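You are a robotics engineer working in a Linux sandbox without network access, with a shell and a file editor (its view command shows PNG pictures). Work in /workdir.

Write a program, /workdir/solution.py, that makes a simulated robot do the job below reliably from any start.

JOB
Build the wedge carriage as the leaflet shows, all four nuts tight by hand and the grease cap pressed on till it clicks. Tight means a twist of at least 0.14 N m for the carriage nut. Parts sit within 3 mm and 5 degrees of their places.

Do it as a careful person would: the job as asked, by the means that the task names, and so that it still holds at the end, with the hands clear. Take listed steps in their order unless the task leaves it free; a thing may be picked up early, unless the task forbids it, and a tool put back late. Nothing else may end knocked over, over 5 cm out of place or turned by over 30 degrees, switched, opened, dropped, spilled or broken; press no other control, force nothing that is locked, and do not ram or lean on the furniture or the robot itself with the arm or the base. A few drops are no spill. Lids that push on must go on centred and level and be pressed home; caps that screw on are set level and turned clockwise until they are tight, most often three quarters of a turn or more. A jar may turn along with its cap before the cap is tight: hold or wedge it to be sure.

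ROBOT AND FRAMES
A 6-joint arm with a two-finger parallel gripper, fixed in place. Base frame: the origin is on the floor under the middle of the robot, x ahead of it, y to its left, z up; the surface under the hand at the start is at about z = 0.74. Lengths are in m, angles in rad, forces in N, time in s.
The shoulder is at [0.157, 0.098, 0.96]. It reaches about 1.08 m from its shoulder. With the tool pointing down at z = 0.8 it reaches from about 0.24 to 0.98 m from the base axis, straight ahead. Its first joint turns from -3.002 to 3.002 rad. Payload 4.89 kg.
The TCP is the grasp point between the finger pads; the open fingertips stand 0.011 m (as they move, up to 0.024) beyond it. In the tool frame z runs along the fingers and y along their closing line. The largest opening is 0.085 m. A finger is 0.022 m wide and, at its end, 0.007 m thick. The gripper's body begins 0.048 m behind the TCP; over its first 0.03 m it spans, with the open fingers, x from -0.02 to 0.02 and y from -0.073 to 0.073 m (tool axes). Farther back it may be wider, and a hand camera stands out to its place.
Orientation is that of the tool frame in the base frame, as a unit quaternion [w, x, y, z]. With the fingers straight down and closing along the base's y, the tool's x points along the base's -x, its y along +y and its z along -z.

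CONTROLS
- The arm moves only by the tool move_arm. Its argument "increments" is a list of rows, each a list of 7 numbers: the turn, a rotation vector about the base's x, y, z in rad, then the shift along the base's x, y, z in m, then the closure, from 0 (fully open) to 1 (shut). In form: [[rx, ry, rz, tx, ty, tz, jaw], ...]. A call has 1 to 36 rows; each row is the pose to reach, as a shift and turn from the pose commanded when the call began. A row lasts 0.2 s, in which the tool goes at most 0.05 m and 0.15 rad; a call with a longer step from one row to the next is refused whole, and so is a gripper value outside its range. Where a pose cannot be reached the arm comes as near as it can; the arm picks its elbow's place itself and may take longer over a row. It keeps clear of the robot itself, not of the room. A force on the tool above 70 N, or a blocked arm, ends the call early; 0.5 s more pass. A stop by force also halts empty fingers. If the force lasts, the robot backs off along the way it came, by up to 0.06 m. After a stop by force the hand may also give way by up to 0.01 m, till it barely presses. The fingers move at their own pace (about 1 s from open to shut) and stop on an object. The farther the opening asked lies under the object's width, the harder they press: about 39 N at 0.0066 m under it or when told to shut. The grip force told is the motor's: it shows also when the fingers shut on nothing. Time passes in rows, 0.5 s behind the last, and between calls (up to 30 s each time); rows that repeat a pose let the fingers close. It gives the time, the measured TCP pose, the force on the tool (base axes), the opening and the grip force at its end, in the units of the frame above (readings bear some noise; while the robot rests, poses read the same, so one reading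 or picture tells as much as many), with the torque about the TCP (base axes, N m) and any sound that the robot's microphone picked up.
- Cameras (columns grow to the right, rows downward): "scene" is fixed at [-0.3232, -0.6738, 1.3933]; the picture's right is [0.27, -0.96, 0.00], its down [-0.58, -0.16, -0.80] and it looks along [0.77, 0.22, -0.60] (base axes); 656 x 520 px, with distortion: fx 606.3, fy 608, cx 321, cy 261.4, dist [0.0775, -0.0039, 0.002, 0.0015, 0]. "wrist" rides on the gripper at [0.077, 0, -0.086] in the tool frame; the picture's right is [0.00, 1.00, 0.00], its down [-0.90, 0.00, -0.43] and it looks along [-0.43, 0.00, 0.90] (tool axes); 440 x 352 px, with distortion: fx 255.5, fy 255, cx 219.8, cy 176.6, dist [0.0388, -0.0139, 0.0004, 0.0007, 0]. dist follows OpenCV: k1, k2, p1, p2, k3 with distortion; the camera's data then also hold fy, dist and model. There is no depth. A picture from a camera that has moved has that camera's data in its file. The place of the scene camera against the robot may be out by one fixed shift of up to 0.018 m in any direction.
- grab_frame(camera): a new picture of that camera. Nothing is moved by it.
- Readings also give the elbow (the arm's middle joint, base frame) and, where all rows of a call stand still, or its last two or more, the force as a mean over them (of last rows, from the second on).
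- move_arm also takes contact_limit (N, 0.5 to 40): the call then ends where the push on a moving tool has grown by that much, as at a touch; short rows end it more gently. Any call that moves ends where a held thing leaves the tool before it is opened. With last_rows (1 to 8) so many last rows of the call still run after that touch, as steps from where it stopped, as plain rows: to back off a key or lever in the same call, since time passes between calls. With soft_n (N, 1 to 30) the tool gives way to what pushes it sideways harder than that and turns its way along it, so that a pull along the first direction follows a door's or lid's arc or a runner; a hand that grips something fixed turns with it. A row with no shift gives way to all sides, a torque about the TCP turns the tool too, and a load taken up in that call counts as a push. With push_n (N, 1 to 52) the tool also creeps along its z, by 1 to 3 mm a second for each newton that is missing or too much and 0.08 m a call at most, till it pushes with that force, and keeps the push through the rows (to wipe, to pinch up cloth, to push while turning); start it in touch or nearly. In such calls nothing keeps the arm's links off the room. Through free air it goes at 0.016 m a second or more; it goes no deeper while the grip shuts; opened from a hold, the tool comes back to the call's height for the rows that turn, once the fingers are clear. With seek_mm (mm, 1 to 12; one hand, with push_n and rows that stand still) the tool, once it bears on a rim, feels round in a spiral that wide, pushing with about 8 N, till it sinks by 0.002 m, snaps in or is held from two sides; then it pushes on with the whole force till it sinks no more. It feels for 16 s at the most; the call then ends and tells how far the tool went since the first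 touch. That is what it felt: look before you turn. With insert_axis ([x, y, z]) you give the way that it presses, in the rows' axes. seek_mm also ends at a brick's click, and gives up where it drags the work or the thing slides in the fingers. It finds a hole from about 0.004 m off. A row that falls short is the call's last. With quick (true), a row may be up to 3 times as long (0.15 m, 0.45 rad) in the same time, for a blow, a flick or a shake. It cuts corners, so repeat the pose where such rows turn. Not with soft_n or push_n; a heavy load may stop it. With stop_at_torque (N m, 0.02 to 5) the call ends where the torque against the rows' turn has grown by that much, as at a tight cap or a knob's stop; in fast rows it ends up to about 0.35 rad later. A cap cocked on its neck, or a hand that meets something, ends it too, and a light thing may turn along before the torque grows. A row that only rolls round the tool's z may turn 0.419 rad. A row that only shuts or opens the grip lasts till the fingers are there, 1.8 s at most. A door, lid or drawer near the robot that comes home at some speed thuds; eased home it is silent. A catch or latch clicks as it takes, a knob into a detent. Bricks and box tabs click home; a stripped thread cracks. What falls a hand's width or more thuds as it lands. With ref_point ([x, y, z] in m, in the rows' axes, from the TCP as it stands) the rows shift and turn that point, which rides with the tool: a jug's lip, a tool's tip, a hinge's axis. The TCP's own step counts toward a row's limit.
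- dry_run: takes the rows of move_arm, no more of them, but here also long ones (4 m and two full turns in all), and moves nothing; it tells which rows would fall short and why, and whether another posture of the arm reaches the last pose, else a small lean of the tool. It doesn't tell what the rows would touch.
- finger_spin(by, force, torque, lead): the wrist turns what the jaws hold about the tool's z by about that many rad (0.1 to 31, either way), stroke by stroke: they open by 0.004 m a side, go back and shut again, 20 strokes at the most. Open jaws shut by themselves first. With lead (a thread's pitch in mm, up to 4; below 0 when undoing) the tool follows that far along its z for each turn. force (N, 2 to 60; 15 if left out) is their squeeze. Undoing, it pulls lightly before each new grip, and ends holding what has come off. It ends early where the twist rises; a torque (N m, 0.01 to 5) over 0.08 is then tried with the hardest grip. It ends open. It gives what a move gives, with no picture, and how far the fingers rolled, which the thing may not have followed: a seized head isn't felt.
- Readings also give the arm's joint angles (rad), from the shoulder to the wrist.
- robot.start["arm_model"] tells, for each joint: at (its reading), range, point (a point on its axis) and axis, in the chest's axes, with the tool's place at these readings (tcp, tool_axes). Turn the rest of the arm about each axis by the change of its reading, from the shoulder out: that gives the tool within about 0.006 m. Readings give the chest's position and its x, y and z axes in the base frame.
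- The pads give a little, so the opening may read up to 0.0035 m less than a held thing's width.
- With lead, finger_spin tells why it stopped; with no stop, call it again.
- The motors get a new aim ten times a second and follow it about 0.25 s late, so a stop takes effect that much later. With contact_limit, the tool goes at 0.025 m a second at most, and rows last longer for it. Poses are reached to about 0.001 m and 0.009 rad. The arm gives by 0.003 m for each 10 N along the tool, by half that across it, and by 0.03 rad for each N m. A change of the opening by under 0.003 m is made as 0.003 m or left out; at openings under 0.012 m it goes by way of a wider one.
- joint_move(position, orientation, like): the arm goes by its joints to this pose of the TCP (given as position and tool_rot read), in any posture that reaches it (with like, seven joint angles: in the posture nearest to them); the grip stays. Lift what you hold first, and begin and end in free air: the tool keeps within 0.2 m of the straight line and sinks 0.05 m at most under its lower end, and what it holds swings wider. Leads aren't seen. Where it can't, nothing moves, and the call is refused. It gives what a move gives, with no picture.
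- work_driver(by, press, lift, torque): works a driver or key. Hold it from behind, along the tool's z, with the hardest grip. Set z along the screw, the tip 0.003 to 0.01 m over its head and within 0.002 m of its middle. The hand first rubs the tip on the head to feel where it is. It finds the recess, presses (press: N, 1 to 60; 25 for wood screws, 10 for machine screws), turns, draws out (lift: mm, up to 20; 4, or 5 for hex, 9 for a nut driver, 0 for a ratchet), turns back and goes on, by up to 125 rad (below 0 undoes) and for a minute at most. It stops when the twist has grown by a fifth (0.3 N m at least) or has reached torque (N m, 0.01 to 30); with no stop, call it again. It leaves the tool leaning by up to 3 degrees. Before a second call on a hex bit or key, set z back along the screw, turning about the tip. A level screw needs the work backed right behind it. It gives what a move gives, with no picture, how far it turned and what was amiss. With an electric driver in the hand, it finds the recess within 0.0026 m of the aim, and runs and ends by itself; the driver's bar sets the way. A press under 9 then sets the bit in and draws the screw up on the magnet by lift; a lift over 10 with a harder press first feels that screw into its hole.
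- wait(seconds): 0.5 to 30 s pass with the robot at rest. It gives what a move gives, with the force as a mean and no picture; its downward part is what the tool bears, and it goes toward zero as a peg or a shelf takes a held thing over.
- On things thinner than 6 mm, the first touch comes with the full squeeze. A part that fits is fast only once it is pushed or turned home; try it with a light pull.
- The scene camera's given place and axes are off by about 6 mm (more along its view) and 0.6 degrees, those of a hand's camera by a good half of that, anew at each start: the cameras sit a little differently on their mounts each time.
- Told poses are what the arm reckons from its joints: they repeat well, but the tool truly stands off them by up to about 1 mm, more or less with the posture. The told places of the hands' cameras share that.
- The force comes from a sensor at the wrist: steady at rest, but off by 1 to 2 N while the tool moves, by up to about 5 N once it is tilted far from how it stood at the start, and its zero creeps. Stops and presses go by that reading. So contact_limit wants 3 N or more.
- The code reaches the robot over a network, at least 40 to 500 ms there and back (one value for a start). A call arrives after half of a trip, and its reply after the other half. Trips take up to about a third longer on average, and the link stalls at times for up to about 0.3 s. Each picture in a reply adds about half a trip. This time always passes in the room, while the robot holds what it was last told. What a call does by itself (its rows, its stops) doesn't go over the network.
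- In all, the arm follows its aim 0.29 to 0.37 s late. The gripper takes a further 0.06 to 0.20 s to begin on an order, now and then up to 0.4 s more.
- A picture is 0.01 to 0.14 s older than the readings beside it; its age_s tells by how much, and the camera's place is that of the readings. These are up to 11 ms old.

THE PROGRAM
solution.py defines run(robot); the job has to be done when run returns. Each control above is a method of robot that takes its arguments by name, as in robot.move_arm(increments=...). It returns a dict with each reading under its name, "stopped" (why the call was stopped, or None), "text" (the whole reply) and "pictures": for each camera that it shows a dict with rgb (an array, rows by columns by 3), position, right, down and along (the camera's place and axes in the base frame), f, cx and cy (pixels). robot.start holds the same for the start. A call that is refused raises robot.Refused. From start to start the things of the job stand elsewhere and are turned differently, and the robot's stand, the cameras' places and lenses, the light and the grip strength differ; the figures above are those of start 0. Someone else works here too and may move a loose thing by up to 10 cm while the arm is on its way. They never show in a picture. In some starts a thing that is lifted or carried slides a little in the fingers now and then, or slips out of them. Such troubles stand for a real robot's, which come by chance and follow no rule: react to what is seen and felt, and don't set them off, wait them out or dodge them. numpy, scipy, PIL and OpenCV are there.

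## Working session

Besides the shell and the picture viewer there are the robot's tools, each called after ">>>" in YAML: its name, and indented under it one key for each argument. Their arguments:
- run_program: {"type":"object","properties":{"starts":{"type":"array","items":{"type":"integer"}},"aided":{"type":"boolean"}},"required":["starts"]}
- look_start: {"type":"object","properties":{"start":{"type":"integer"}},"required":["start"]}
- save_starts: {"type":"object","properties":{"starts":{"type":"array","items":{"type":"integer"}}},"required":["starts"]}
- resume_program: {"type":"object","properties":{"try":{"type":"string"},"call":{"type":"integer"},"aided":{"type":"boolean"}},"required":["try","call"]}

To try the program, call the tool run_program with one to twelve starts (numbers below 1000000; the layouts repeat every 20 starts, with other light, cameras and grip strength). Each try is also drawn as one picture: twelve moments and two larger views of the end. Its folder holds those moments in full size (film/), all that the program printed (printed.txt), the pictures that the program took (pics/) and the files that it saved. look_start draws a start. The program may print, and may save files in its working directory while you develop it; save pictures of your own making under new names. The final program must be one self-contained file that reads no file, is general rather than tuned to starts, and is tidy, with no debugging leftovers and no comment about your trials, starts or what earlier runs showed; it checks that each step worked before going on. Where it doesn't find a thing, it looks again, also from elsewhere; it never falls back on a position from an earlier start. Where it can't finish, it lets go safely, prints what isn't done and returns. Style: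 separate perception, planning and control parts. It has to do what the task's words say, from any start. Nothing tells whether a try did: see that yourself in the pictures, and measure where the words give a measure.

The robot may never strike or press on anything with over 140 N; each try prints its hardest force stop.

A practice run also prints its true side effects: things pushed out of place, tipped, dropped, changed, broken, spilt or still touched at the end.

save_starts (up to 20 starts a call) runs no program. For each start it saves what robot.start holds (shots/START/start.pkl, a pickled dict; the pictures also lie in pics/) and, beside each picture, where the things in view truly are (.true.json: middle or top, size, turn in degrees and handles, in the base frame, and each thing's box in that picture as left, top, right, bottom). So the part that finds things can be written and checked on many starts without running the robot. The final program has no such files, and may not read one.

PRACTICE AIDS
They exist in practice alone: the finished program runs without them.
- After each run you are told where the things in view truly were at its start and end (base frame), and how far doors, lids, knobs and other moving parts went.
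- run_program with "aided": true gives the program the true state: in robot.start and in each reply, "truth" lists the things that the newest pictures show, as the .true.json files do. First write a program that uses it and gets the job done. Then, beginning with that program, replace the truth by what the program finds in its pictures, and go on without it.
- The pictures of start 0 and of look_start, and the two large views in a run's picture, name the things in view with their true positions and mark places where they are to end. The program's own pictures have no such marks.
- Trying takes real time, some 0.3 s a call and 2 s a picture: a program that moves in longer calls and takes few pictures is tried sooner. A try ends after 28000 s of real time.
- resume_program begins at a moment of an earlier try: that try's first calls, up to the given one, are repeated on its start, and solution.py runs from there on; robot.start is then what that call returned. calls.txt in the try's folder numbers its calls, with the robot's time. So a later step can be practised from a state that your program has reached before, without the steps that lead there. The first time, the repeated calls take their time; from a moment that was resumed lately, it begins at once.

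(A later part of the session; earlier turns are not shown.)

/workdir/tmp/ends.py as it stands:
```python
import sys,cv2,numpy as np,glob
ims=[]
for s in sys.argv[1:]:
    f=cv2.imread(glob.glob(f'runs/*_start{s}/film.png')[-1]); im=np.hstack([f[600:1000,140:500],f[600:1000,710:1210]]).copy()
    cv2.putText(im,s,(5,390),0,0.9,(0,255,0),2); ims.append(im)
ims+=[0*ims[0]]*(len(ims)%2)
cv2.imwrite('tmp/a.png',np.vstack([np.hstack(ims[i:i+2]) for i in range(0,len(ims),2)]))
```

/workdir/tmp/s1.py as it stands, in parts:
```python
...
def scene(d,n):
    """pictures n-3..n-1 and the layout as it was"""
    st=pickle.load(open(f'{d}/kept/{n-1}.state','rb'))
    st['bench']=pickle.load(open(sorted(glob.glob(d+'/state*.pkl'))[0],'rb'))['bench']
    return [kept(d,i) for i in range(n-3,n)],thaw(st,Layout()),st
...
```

View /workdir/tmp/a.png

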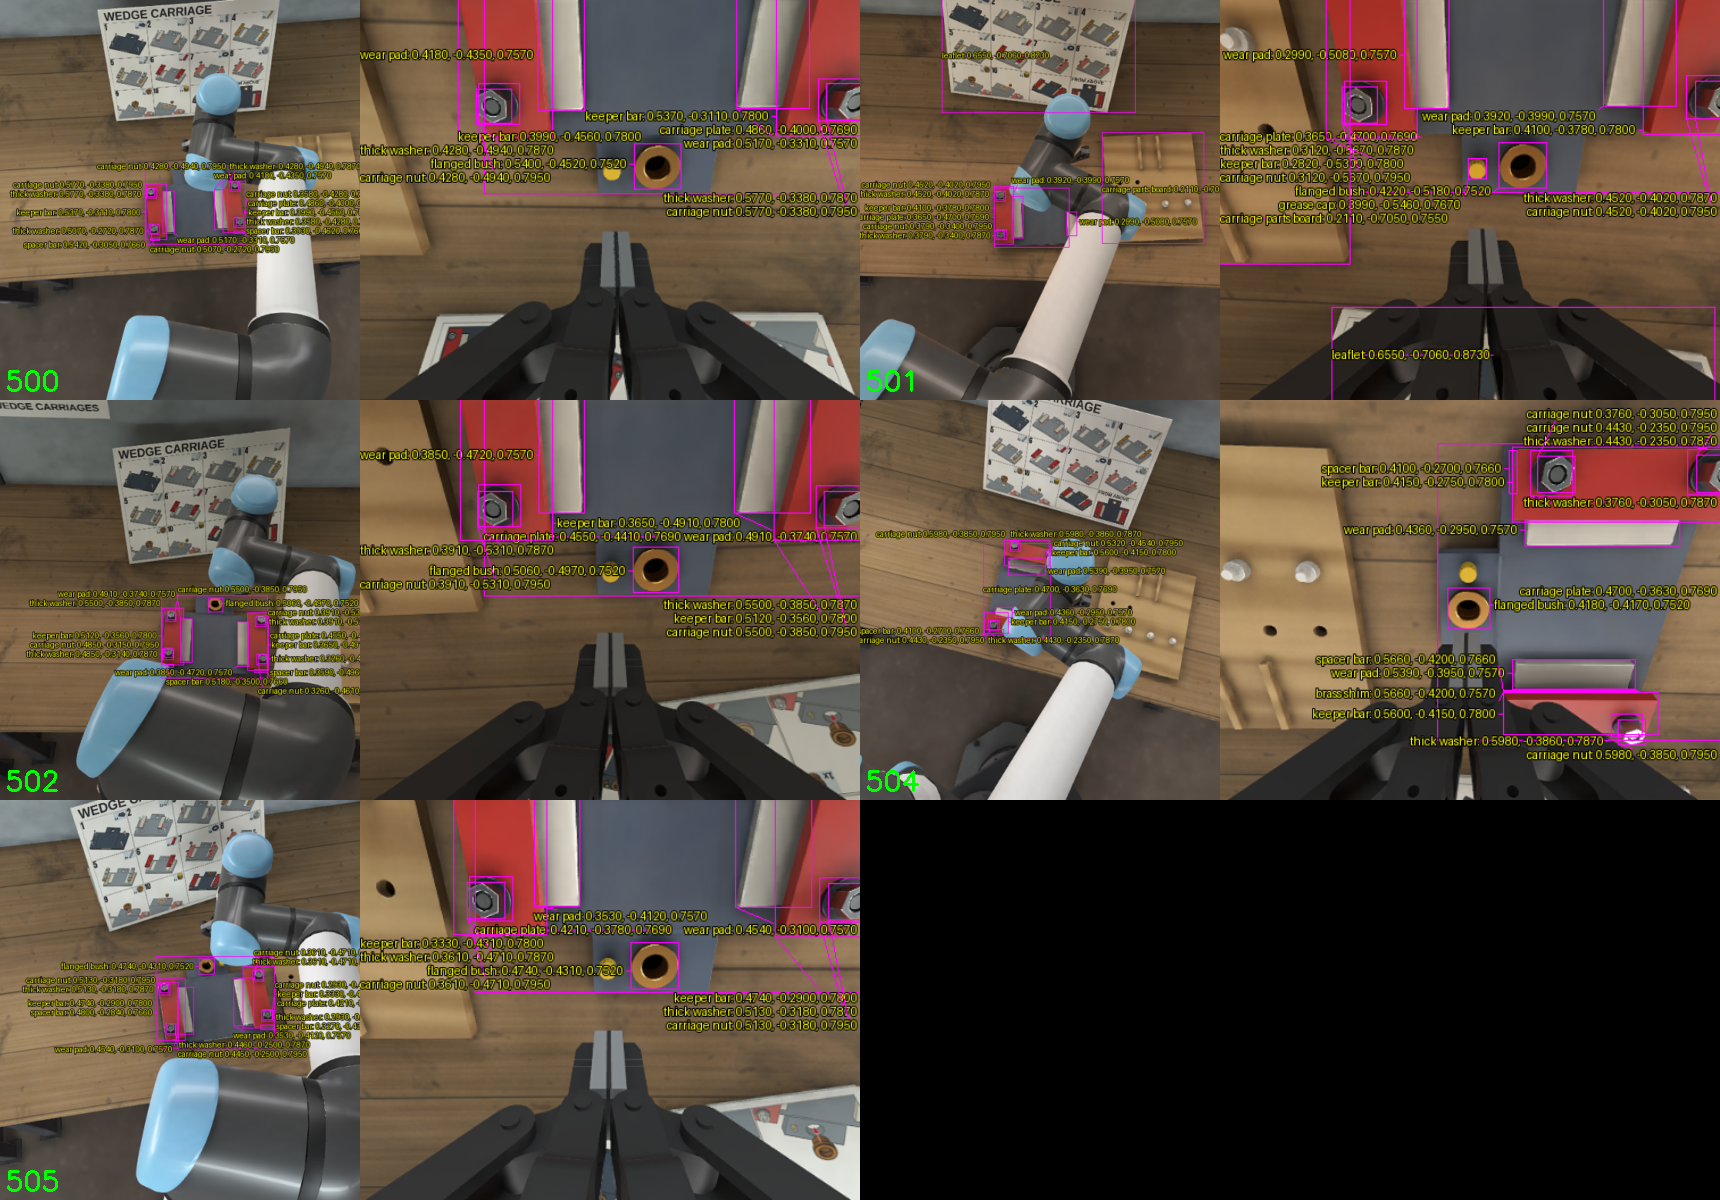

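>>> run_program:
  starts: [506,507,508,509,510,511]
  aided: false

```text
start 506: the program ran to its end; ended at 1933 s after 714 calls; force stops 0; side effects: none; picture: runs/035_start506/film.png
truly, at the start (base frame, m): carriage plate middle [0.466, -0.515, 0.769], turned -124.0 degrees; wear pad middle [0.634, -0.357, 0.746], turned -29.0 degrees; dowel pin middle [0.147, -0.797, 0.754], turned 39.0 degrees; brass shim middle [0.297, -0.738, 0.763], turned -44.0 degrees; spacer bar middle [0.638, -0.171, 0.749], turned -158.0 degrees; keeper bar middle [0.785, -0.131, 0.745], turned -163.0 degrees; thick washer middle [0.279, -0.603, 0.764], turned -134.0 degrees; thick washer middle [0.24, -0.643, 0.764], turned -134.0 degrees; wear pad middle [0.756, -0.458, 0.746], turned -36.0 degrees; dowel pin middle [0.346, -0.423, 0.754], turned 44.0 degrees; brass shim middle [0.336, -0.776, 0.763], turned -44.0 degrees; spacer bar middle [0.451, -0.249, 0.749], turned 146.0 degrees; keeper bar middle [0.561, -0.281, 0.745], turned -47.0 degrees; thick washer middle [0.2, -0.683, 0.764], turned -134.0 degrees; thick washer middle [0.161, -0.723, 0.764], turned -134.0 degrees; flanged bush middle [0.299, -0.388, 0.751], turned -16.0 degrees
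truly, at the end (base frame, m): carriage plate middle [0.466, -0.515, 0.769], turned -124.0 degrees; wear pad middle [0.406, -0.561, 0.757], turned 56.0 degrees; brass shim middle [0.506, -0.411, 0.757], turned 56.0 degrees; spacer bar middle [0.506, -0.411, 0.766], turned -124.0 degrees; keeper bar middle [0.502, -0.418, 0.78], turned 56.0 degrees; thick washer middle [0.546, -0.438, 0.787], turned -100.0 degrees; thick washer middle [0.345, -0.563, 0.787], turned -17.0 degrees; wear pad middle [0.486, -0.441, 0.757], turned 56.0 degrees; brass shim middle [0.386, -0.591, 0.757], turned 56.0 degrees; spacer bar middle [0.385, -0.591, 0.766], turned -124.0 degrees; keeper bar middle [0.39, -0.584, 0.78], turned -124.0 degrees; thick washer middle [0.425, -0.617, 0.787], turned -78.0 degrees; thick washer middle [0.466, -0.385, 0.787], turned -78.0 degrees; flanged bush middle [0.529, -0.557, 0.752], turned -64.0 degrees; carriage nut middle [0.466, -0.385, 0.795], turned -9.0 degrees; carriage nut middle [0.346, -0.564, 0.795], turned 53.0 degrees
the washer has slipped out of the fingers
The wedge carriage is built.

start 507: the program ran to its end; ended at 1989 s after 650 calls; force stops 0; side effects: none; picture: runs/035_start507/film.png
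truly, at the start (base frame, m): carriage plate middle [0.424, -0.433, 0.769], turned 123.0 degrees; wear pad middle [0.539, -0.269, 0.746], turned -141.0 degrees; dowel pin middle [0.33, -0.544, 0.754], turned -61.0 degrees; brass shim middle [0.25, -0.695, 0.763], turned -45.0 degrees; spacer bar middle [0.44, -0.161, 0.749], turned 133.0 degrees; keeper bar middle [0.663, -0.121, 0.745], turned 141.0 degrees; thick washer middle [0.233, -0.559, 0.764], turned -135.0 degrees; thick washer middle [0.193, -0.599, 0.764], turned -135.0 degrees; wear pad middle [0.625, -0.374, 0.746], turned 75.0 degrees; dowel pin middle [0.136, -0.827, 0.754], turned 85.0 degrees; brass shim middle [0.288, -0.733, 0.763], turned -45.0 degrees; spacer bar middle [0.65, -0.277, 0.749], turned 52.0 degrees; keeper bar middle [0.808, -0.388, 0.745], turned 10.0 degrees; thick washer middle [0.153, -0.639, 0.764], turned -135.0 degrees; thick washer middle [0.114, -0.678, 0.764], turned -135.0 degrees; flanged bush middle [0.067, -0.646, 0.765], turned -36.0 degrees
truly, at the end (base frame, m): carriage plate middle [0.424, -0.433, 0.769], turned 123.0 degrees; wear pad middle [0.406, -0.359, 0.757], turned 123.0 degrees; brass shim middle [0.386, -0.329, 0.757], turned -57.0 degrees; spacer bar middle [0.386, -0.328, 0.766], turned -57.0 degrees; keeper bar middle [0.5, -0.503, 0.78], turned -57.0 degrees; thick washer middle [0.544, -0.483, 0.787], turned -102.0 degrees; wear pad middle [0.485, -0.479, 0.757], turned -57.0 degrees; brass shim middle [0.504, -0.51, 0.757], turned -57.0 degrees; spacer bar middle [0.504, -0.51, 0.766], turned -57.0 degrees; keeper bar middle [0.391, -0.335, 0.78], turned 123.0 degrees; thick washer middle [0.427, -0.302, 0.787], turned -102.0 degrees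; thick washer middle [0.346, -0.354, 0.787], turned -102.0 degrees; flanged bush middle [0.361, -0.474, 0.752], turned 17.0 degrees; carriage nut middle [0.544, -0.483, 0.795], turned 90.0 degrees; carriage nut middle [0.427, -0.302, 0.795], turned -91.0 degrees; carriage nut middle [0.346, -0.355, 0.795], turned -34.0 degrees
The wedge carriage is built.

start 508: the program ran to its end; ended at 2255 s after 815 calls; force stops 0; side effects: none; picture: runs/035_start508/film.png
truly, at the start (base frame, m): carriage plate middle [0.519, -0.559, 0.769], turned 121.0 degrees; wear pad middle [0.659, -0.451, 0.746], turned -132.0 degrees; dowel pin middle [0.506, -0.767, 0.754], turned 0.0 degrees; brass shim middle [0.32, -0.766, 0.763], turned -45.0 degrees; spacer bar middle [0.433, -0.355, 0.749], turned -65.0 degrees; keeper bar middle [0.825, -0.22, 0.745], turned -147.0 degrees; thick washer middle [0.303, -0.63, 0.764], turned -135.0 degrees; thick washer middle [0.264, -0.67, 0.764], turned -135.0 degrees; wear pad middle [0.877, -0.512, 0.746], turned 127.0 degrees; dowel pin middle [0.175, -0.598, 0.754], turned 145.0 degrees; brass shim middle [0.359, -0.804, 0.763], turned -45.0 degrees; spacer bar middle [0.555, -0.331, 0.749], turned -134.0 degrees; keeper bar middle [0.711, -0.236, 0.745], turned -123.0 degrees; thick washer middle [0.224, -0.709, 0.764], turned -135.0 degrees; thick washer middle [0.185, -0.749, 0.764], turned -135.0 degrees; flanged bush middle [0.38, -0.631, 0.756], turned 86.0 degrees
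truly, at the end (base frame, m): carriage plate middle [0.519, -0.559, 0.769], turned 121.0 degrees; wear pad middle [0.503, -0.485, 0.757], turned 121.0 degrees; spacer bar middle [0.597, -0.639, 0.766], turned 121.0 degrees; keeper bar middle [0.593, -0.632, 0.78], turned -59.0 degrees; thick washer middle [0.444, -0.478, 0.787], turned -120.0 degrees; thick washer middle [0.525, -0.428, 0.787], turned -104.0 degrees; wear pad middle [0.578, -0.607, 0.757], turned -59.0 degrees; brass shim middle [0.596, -0.639, 0.757], turned -59.0 degrees; spacer bar middle [0.485, -0.454, 0.766], turned 121.0 degrees; keeper bar middle [0.489, -0.46, 0.78], turned 121.0 degrees; thick washer middle [0.555, -0.663, 0.787], turned -104.0 degrees; thick washer middle [0.637, -0.614, 0.787], turned -104.0 degrees; flanged bush middle [0.455, -0.598, 0.752], turned 122.0 degrees; carriage nut middle [0.443, -0.478, 0.795], turned 24.0 degrees; carriage nut middle [0.526, -0.429, 0.795], turned -152.0 degrees; carriage nut middle [0.637, -0.614, 0.795], turned 146.0 degrees
the keeper bar has slipped out of the fingers
the keeper bar has slipped out of the fingers
the nut has slipped out of the fingers
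the nut has slipped out of the fingers
The wedge carriage is built.

start 509: the program ran to its end; ended at 2156 s after 696 calls; force stops 0; side effects: none; picture: runs/035_start509/film.png
truly, at the start (base frame, m): carriage plate middle [0.55, -0.51, 0.769], turned -132.0 degrees; wear pad middle [0.911, -0.332, 0.746], turned -34.0 degrees; dowel pin middle [0.116, -0.761, 0.754], turned 36.0 degrees; brass shim middle [0.365, -0.759, 0.763], turned -48.0 degrees; spacer bar middle [0.668, -0.36, 0.749], turned -134.0 degrees; keeper bar middle [0.693, -0.251, 0.745], turned -97.0 degrees; thick washer middle [0.356, -0.622, 0.764], turned -138.0 degrees; thick washer middle [0.314, -0.66, 0.764], turned -138.0 degrees; wear pad middle [0.813, -0.506, 0.746], turned -37.0 degrees; dowel pin middle [0.621, -0.678, 0.754], turned 173.0 degrees; brass shim middle [0.401, -0.799, 0.763], turned -48.0 degrees; spacer bar middle [0.481, -0.362, 0.749], turned 136.0 degrees; keeper bar middle [0.813, -0.15, 0.745], turned -92.0 degrees; thick washer middle [0.273, -0.697, 0.764], turned -138.0 degrees; thick washer middle [0.231, -0.734, 0.764], turned -138.0 degrees; flanged bush middle [0.207, -0.842, 0.751], turned 14.0 degrees
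truly, at the end (base frame, m): carriage plate middle [0.55, -0.51, 0.769], turned -132.0 degrees; wear pad middle [0.483, -0.546, 0.757], turned -132.0 degrees; keeper bar middle [0.599, -0.419, 0.78], turned 47.0 degrees; thick washer middle [0.493, -0.605, 0.787], turned -110.0 degrees; wear pad middle [0.58, -0.44, 0.757], turned 48.0 degrees; spacer bar middle [0.604, -0.413, 0.766], turned -132.0 degrees; keeper bar middle [0.464, -0.567, 0.78], turned -132.0 degrees; thick washer middle [0.64, -0.445, 0.787], turned -93.0 degrees; thick washer middle [0.569, -0.381, 0.787], turned -91.0 degrees; flanged bush middle [0.605, -0.56, 0.752], turned -28.0 degrees; carriage nut middle [0.569, -0.381, 0.795], turned 44.0 degrees; carriage nut middle [0.639, -0.445, 0.795], turned -80.0 degrees; carriage nut middle [0.494, -0.605, 0.795], turned -20.0 degrees; grease cap middle [0.581, -0.587, 0.767], turned 86.0 degrees; leaflet middle [0.771, -0.798, 0.873], turned -137.0 degrees; carriage parts board middle [0.325, -0.714, 0.755], turned -138.0 degrees
the spacer bar has slipped out of the fingers
the keeper bar has slipped out of the fingers
The wedge carriage is built.

start 510: the program ran to its end; ended at 2024 s after 749 calls; force stops 0; side effects: none; picture: runs/035_start510/film.png
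truly, at the start (base frame, m): carriage plate middle [0.544, -0.423, 0.769], turned -147.0 degrees; wear pad middle [1.003, -0.358, 0.746], turned 160.0 degrees; dowel pin middle [0.353, -0.885, 0.754], turned 139.0 degrees; brass shim middle [0.426, -0.731, 0.763], turned -45.0 degrees; spacer bar middle [0.741, -0.523, 0.749], turned -173.0 degrees; keeper bar middle [0.785, -0.208, 0.745], turned -122.0 degrees; thick washer middle [0.409, -0.595, 0.764], turned -135.0 degrees; thick washer middle [0.37, -0.634, 0.764], turned -135.0 degrees; wear pad middle [0.838, -0.447, 0.746], turned -176.0 degrees; dowel pin middle [0.323, -0.852, 0.754], turned -178.0 degrees; brass shim middle [0.464, -0.769, 0.763], turned -45.0 degrees; spacer bar middle [0.7, -0.24, 0.749], turned 34.0 degrees; keeper bar middle [0.88, -0.099, 0.745], turned 39.0 degrees; thick washer middle [0.33, -0.674, 0.764], turned -135.0 degrees; thick washer middle [0.29, -0.714, 0.764], turned -135.0 degrees; flanged bush middle [0.604, -0.595, 0.751], turned -54.0 degrees
truly, at the end (base frame, m): carriage plate middle [0.544, -0.423, 0.769], turned -147.0 degrees; wear pad middle [0.591, -0.362, 0.757], turned -147.0 degrees; spacer bar middle [0.44, -0.461, 0.766], turned -147.0 degrees; keeper bar middle [0.447, -0.456, 0.78], turned -147.0 degrees; thick washer middle [0.466, -0.501, 0.787], turned -123.0 degrees; thick washer middle [0.414, -0.42, 0.787], turned -126.0 degrees; wear pad middle [0.47, -0.441, 0.757], turned -147.0 degrees; spacer bar middle [0.621, -0.343, 0.766], turned 33.0 degrees; keeper bar middle [0.615, -0.348, 0.78], turned 33.0 degrees; thick washer middle [0.595, -0.303, 0.787], turned -124.0 degrees; thick washer middle [0.647, -0.383, 0.787], turned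 -125.0 degrees; flanged bush middle [0.585, -0.486, 0.752], turned 41.0 degrees; carriage nut middle [0.414, -0.42, 0.795], turned -31.0 degrees; carriage nut middle [0.595, -0.303, 0.795], turned 88.0 degrees; carriage nut middle [0.647, -0.383, 0.795], turned 146.0 degrees; carriage nut middle [0.466, -0.501, 0.795], turned 85.0 degrees
The wedge carriage is built.

start 511: the program ran to its end; ended at 2095 s after 662 calls; force stops 0; side effects: none; picture: runs/035_start511/film.png
truly, at the start (base frame, m): carriage plate middle [0.545, -0.415, 0.769], turned -136.0 degrees; wear pad middle [0.72, -0.326, 0.746], turned 17.0 degrees; dowel pin middle [0.153, -0.65, 0.754], turned 76.0 degrees; brass shim middle [0.388, -0.734, 0.763], turned -44.0 degrees; spacer bar middle [0.689, -0.204, 0.749], turned 128.0 degrees; keeper bar middle [0.923, -0.233, 0.745], turned -22.0 degrees; thick washer middle [0.368, -0.598, 0.764], turned -134.0 degrees; thick washer middle [0.329, -0.639, 0.764], turned -134.0 degrees; wear pad middle [0.802, -0.296, 0.746], turned -124.0 degrees; dowel pin middle [0.62, -0.581, 0.754], turned -16.0 degrees; brass shim middle [0.427, -0.771, 0.763], turned -44.0 degrees; spacer bar middle [0.62, -0.16, 0.749], turned -52.0 degrees; keeper bar middle [0.831, -0.071, 0.745], turned 81.0 degrees; thick washer middle [0.291, -0.679, 0.764], turned -134.0 degrees; thick washer middle [0.252, -0.72, 0.764], turned -134.0 degrees; flanged bush middle [0.521, -0.629, 0.751], turned -136.0 degrees
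truly, at the end (base frame, m): carriage plate middle [0.545, -0.415, 0.769], turned -136.0 degrees; wear pad middle [0.476, -0.447, 0.757], turned 44.0 degrees; keeper bar middle [0.6, -0.329, 0.78], turned 43.0 degrees; thick washer middle [0.417, -0.437, 0.787], turned -107.0 degrees; thick washer middle [0.483, -0.506, 0.787], turned -104.0 degrees; wear pad middle [0.579, -0.348, 0.757], turned -136.0 degrees; spacer bar middle [0.45, -0.472, 0.766], turned -136.0 degrees; keeper bar middle [0.456, -0.466, 0.78], turned -136.0 degrees; thick washer middle [0.639, -0.358, 0.787], turned -107.0 degrees; thick washer middle [0.573, -0.288, 0.787], turned -91.0 degrees; flanged bush middle [0.597, -0.47, 0.752], turned 148.0 degrees; carriage nut middle [0.483, -0.507, 0.795], turned -142.0 degrees; carriage nut middle [0.416, -0.437, 0.795], turned 40.0 degrees; carriage nut middle [0.639, -0.357, 0.795], turned 98.0 degrees; carriage nut middle [0.573, -0.288, 0.795], turned -79.0 degrees; grease cap middle [0.571, -0.495, 0.767], turned 11.0 degrees
The wedge carriage is built.
```

```bash
cd /workdir; md5sum solution.py runs/03[45]_start5*/solution.py | cut -c1-32 | sort | uniq -c; cat runs/03[45]_start5*/printed.txt | sort | uniq -c; python tmp/ends.py 506 507 508 509 510 511
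cat > tmp/last.py <<'E'
import sys,cv2,numpy as np,glob
ims=[]
for s in range(500,512):
    d=glob.glob(f'runs/*_start{s}')[-1]; f=sorted(glob.glob(d+'/pics/*_wrist.png'),key=lambda p:int(p.split('/')[-1].split('_')[0]))
    im=cv2.imread(f[-1]); cv2.putText(im,str(s),(5,25),0,0.8,(0,255,0),2); ims.append(im)
cv2.imwrite('tmp/b.png',np.vstack([np.hstack(ims[i:i+4]) for i in range(0,12,4)]))
E
python tmp/last.py
```

```text
     13 5851c16b18af45a510d8c691b29094d0
     12 The wedge carriage is built.
      1 the dowel pin has slipped out of the fingers
      1 the flanged bush has slipped out of the fingers
      4 the keeper bar has slipped out of the fingers
      2 the nut has slipped out of the fingers
      1 the spacer bar has slipped out of the fingers
      1 the spacer bar isn't between the fingers as it should be
      1 the washer has slipped out of the fingers
      1 the wear pad didn't go in
      2 the wear pad has slipped out of the fingers
```

View /workdir/tmp/a.png

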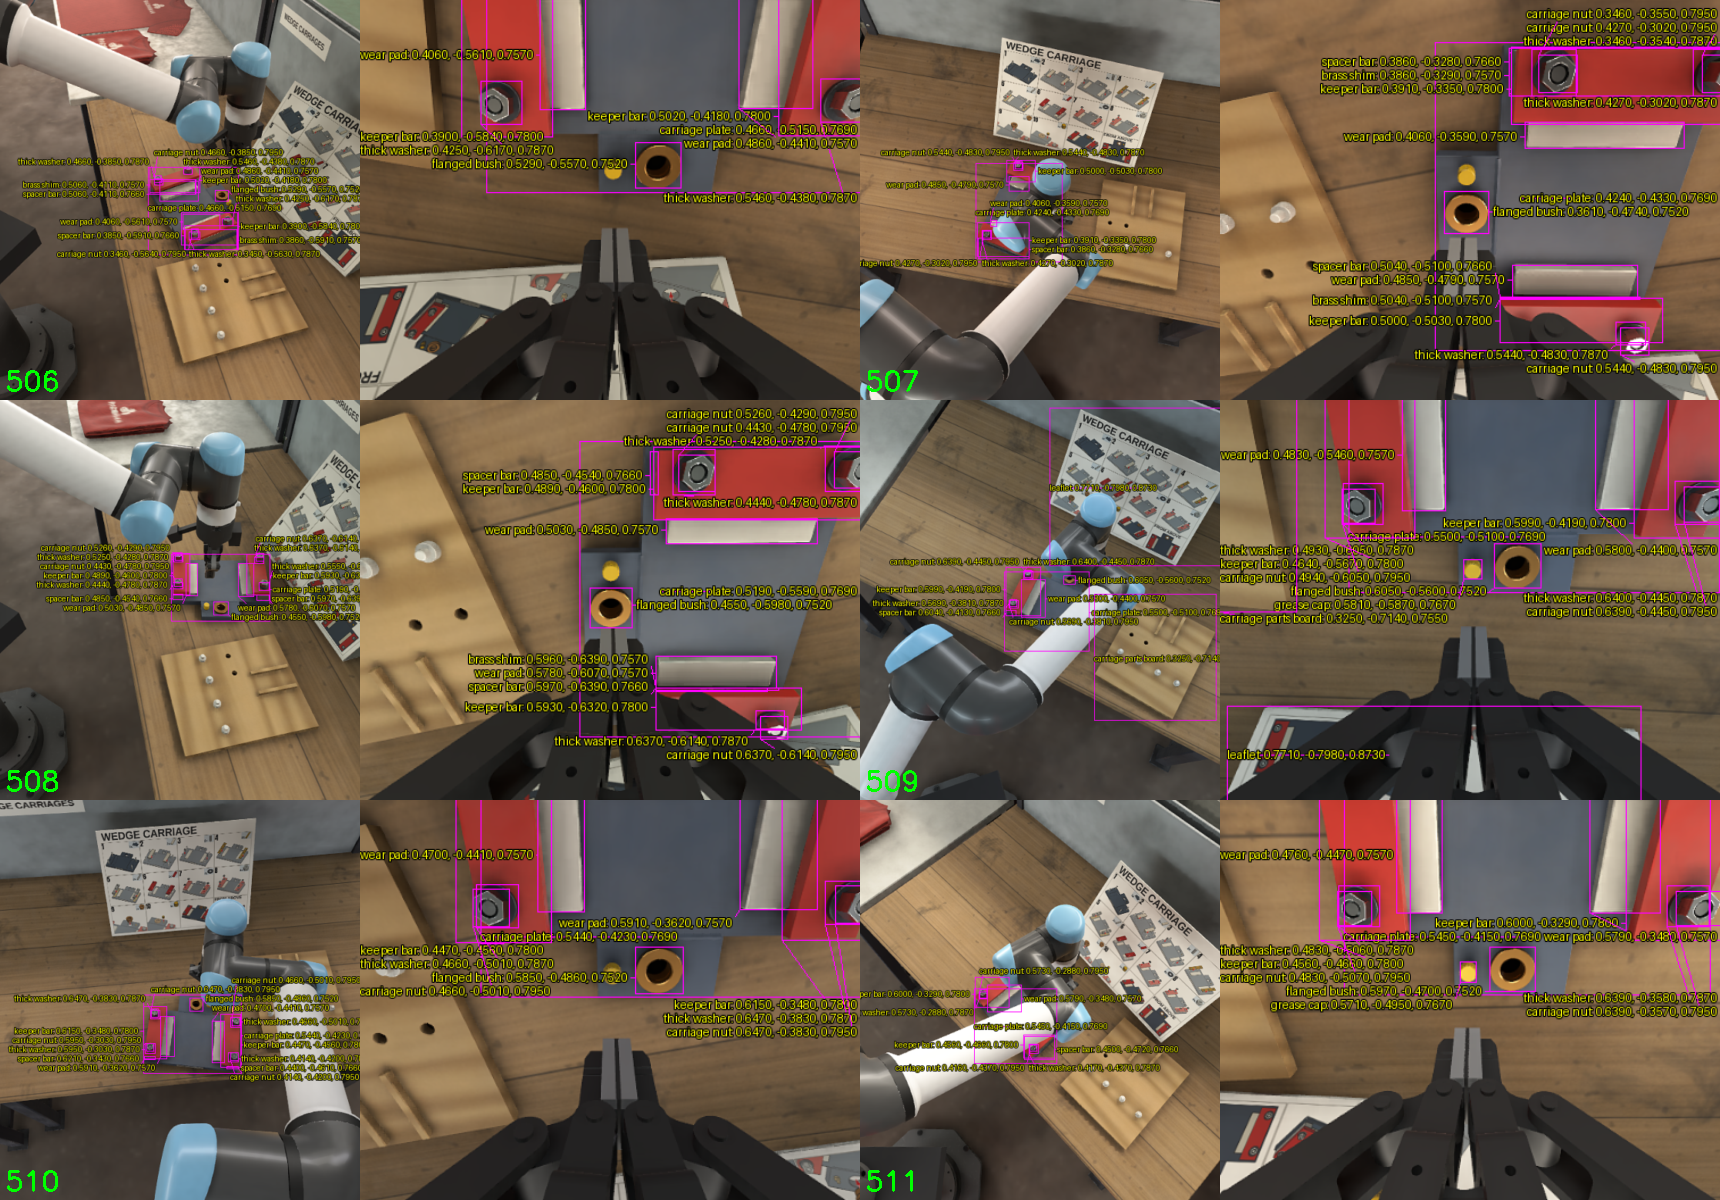

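```bash
cd /workdir; cat > tmp/hid.py <<'E'
import cv2,numpy as np,glob,json
# the stud that the end list leaves out, from the other three
need={501:(.452-.379,-.402+.340,.312,-.567),507:None,509:None}
at={501:(.312+.379-.452,-.567-.340+.402),507:(.544+.346-.427,-.483-.355+.302),509:(.494+.569-.639,-.605-.381+.445)}
rows=[]
for s,(x,y) in at.items():
    d=glob.glob(f'runs/*_start{s}')[-1]; f=sorted(glob.glob(d+'/pics/*_wrist.png'),key=lambda p:int(p.split('/')[-1].split('_')[0]))
    row=[]
    for p in f[::-1][:32]:
        c=json.load(open(p[:-3]+'json')); v=np.array([x,y,.797])-c['position']; z=v@c['along']
        u,w=c['cx']+c['f']*(v@c['right'])/z,c['cy']+c['f']*(v@c['down'])/z
        if z>0 and 15<u<425 and 15<w<260 and len(row)<4:
            im=cv2.imread(p); cv2.circle(im,(int(u),int(w)),26,(0,255,0),1); cv2.putText(im,f'{s} -{len(f)-f.index(p)}',(5,25),0,0.7,(0,255,0),2); row.append(im)
    rows.append(np.hstack(row+[np.zeros((352,440,3),np.uint8)]*(4-len(row))))
cv2.imwrite('tmp/a.png',np.vstack(rows))
E
python tmp/hid.py
```

```text
(no output)
```

View /workdir/tmp/a.png

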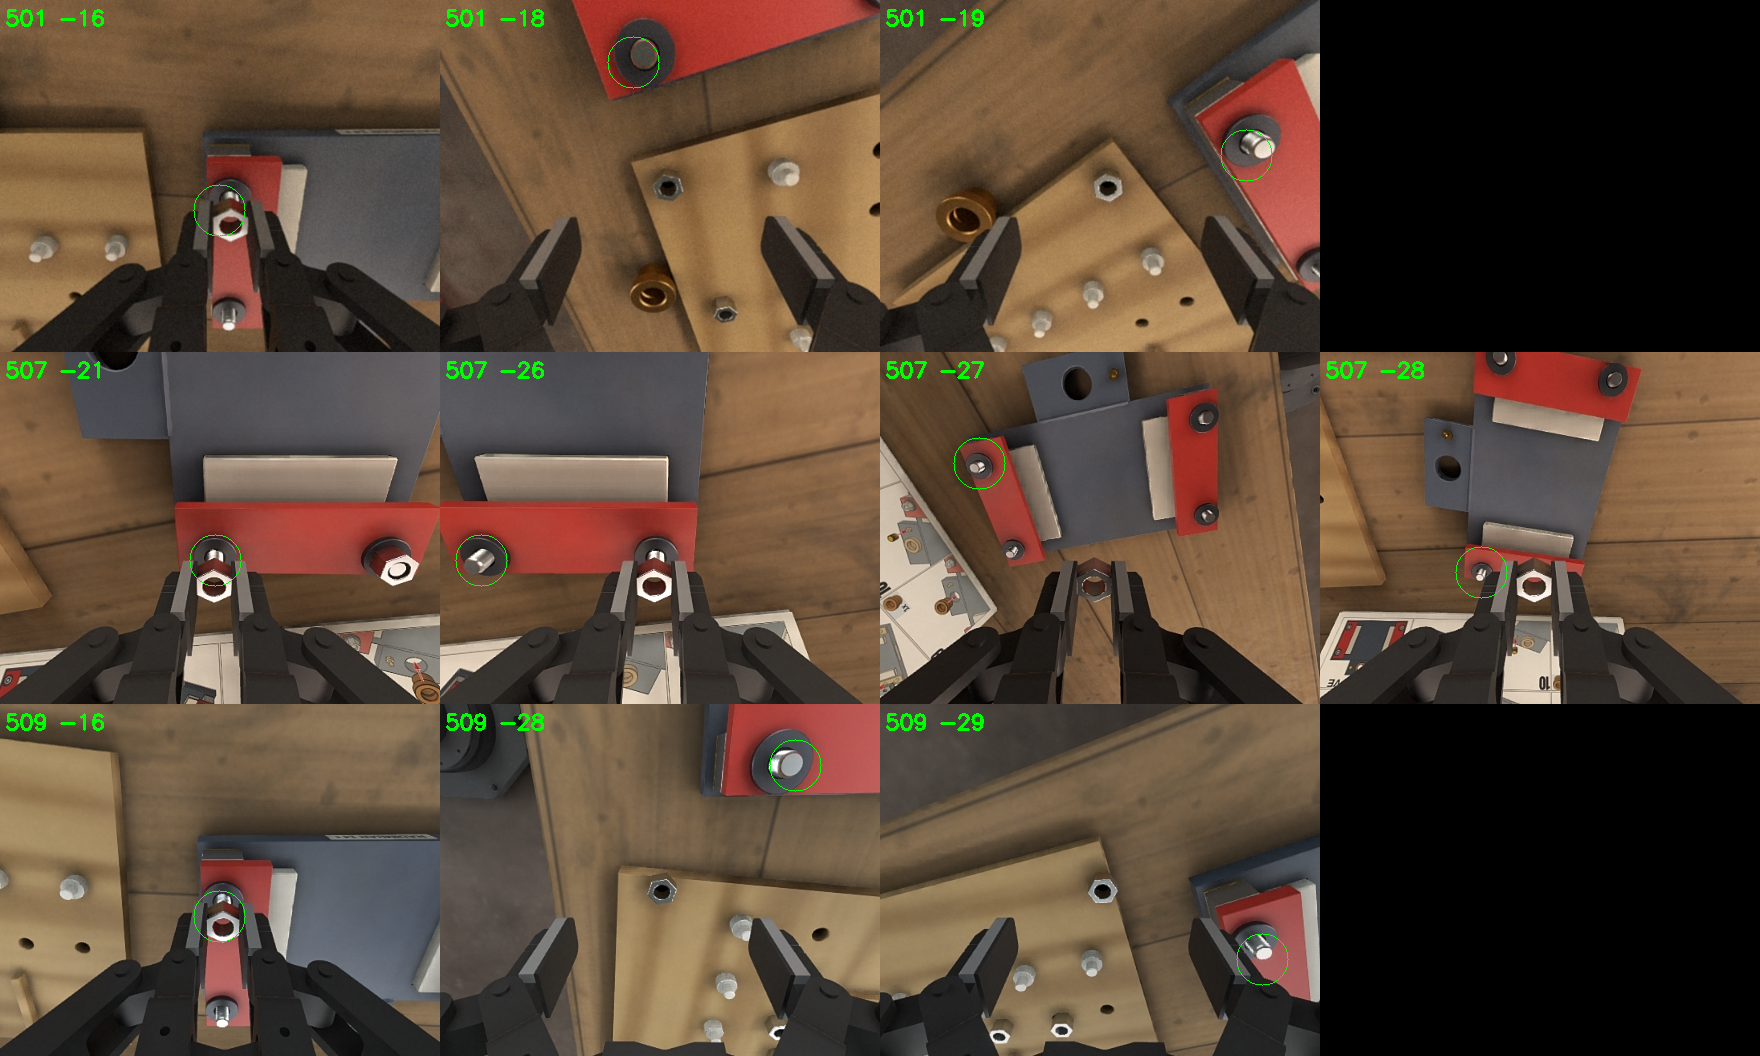

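```bash
cd /workdir; cat > tmp/hid2.py <<'E'
import cv2,numpy as np,glob,json
at={501:(.239,-.505),507:(.463,-.536),509:(.424,-.541)}
rows=[]
for s,(x,y) in at.items():
    d=glob.glob(f'runs/*_start{s}')[-1]; js=glob.glob(d+'/pics/*scene.json'); row=[]
    for p in sorted(glob.glob(d+'/film/*.png'))[-3:]:
        im=cv2.imread(p)
        if js:
            c=json.load(open(js[0])); v=np.array([x,y,.797])-c['position']; z=v@c['along']; k=im.shape[1]/(2*c['cx'])
            u,w=int(c['cx']+c['f']*(v@c['right'])/z),int(c['cy']+c['f']*(v@c['down'])/z)
            cv2.circle(im,(u,w),13,(0,255,0),1); im=cv2.resize(im[w-50:w+50,u-75:u+75],(525,350),interpolation=cv2.INTER_CUBIC)
        else: im=cv2.resize(im[130:390,130:520],(585,390),interpolation=cv2.INTER_CUBIC)
        cv2.putText(im,f"{s} {p.split('/')[-1]}",(5,25),0,0.7,(0,255,0),2); row.append(im)
    rows.append(np.hstack(row))
cv2.imwrite('tmp/a.png',np.vstack(rows))
E
python tmp/hid2.py
```

```text
(no output)
```

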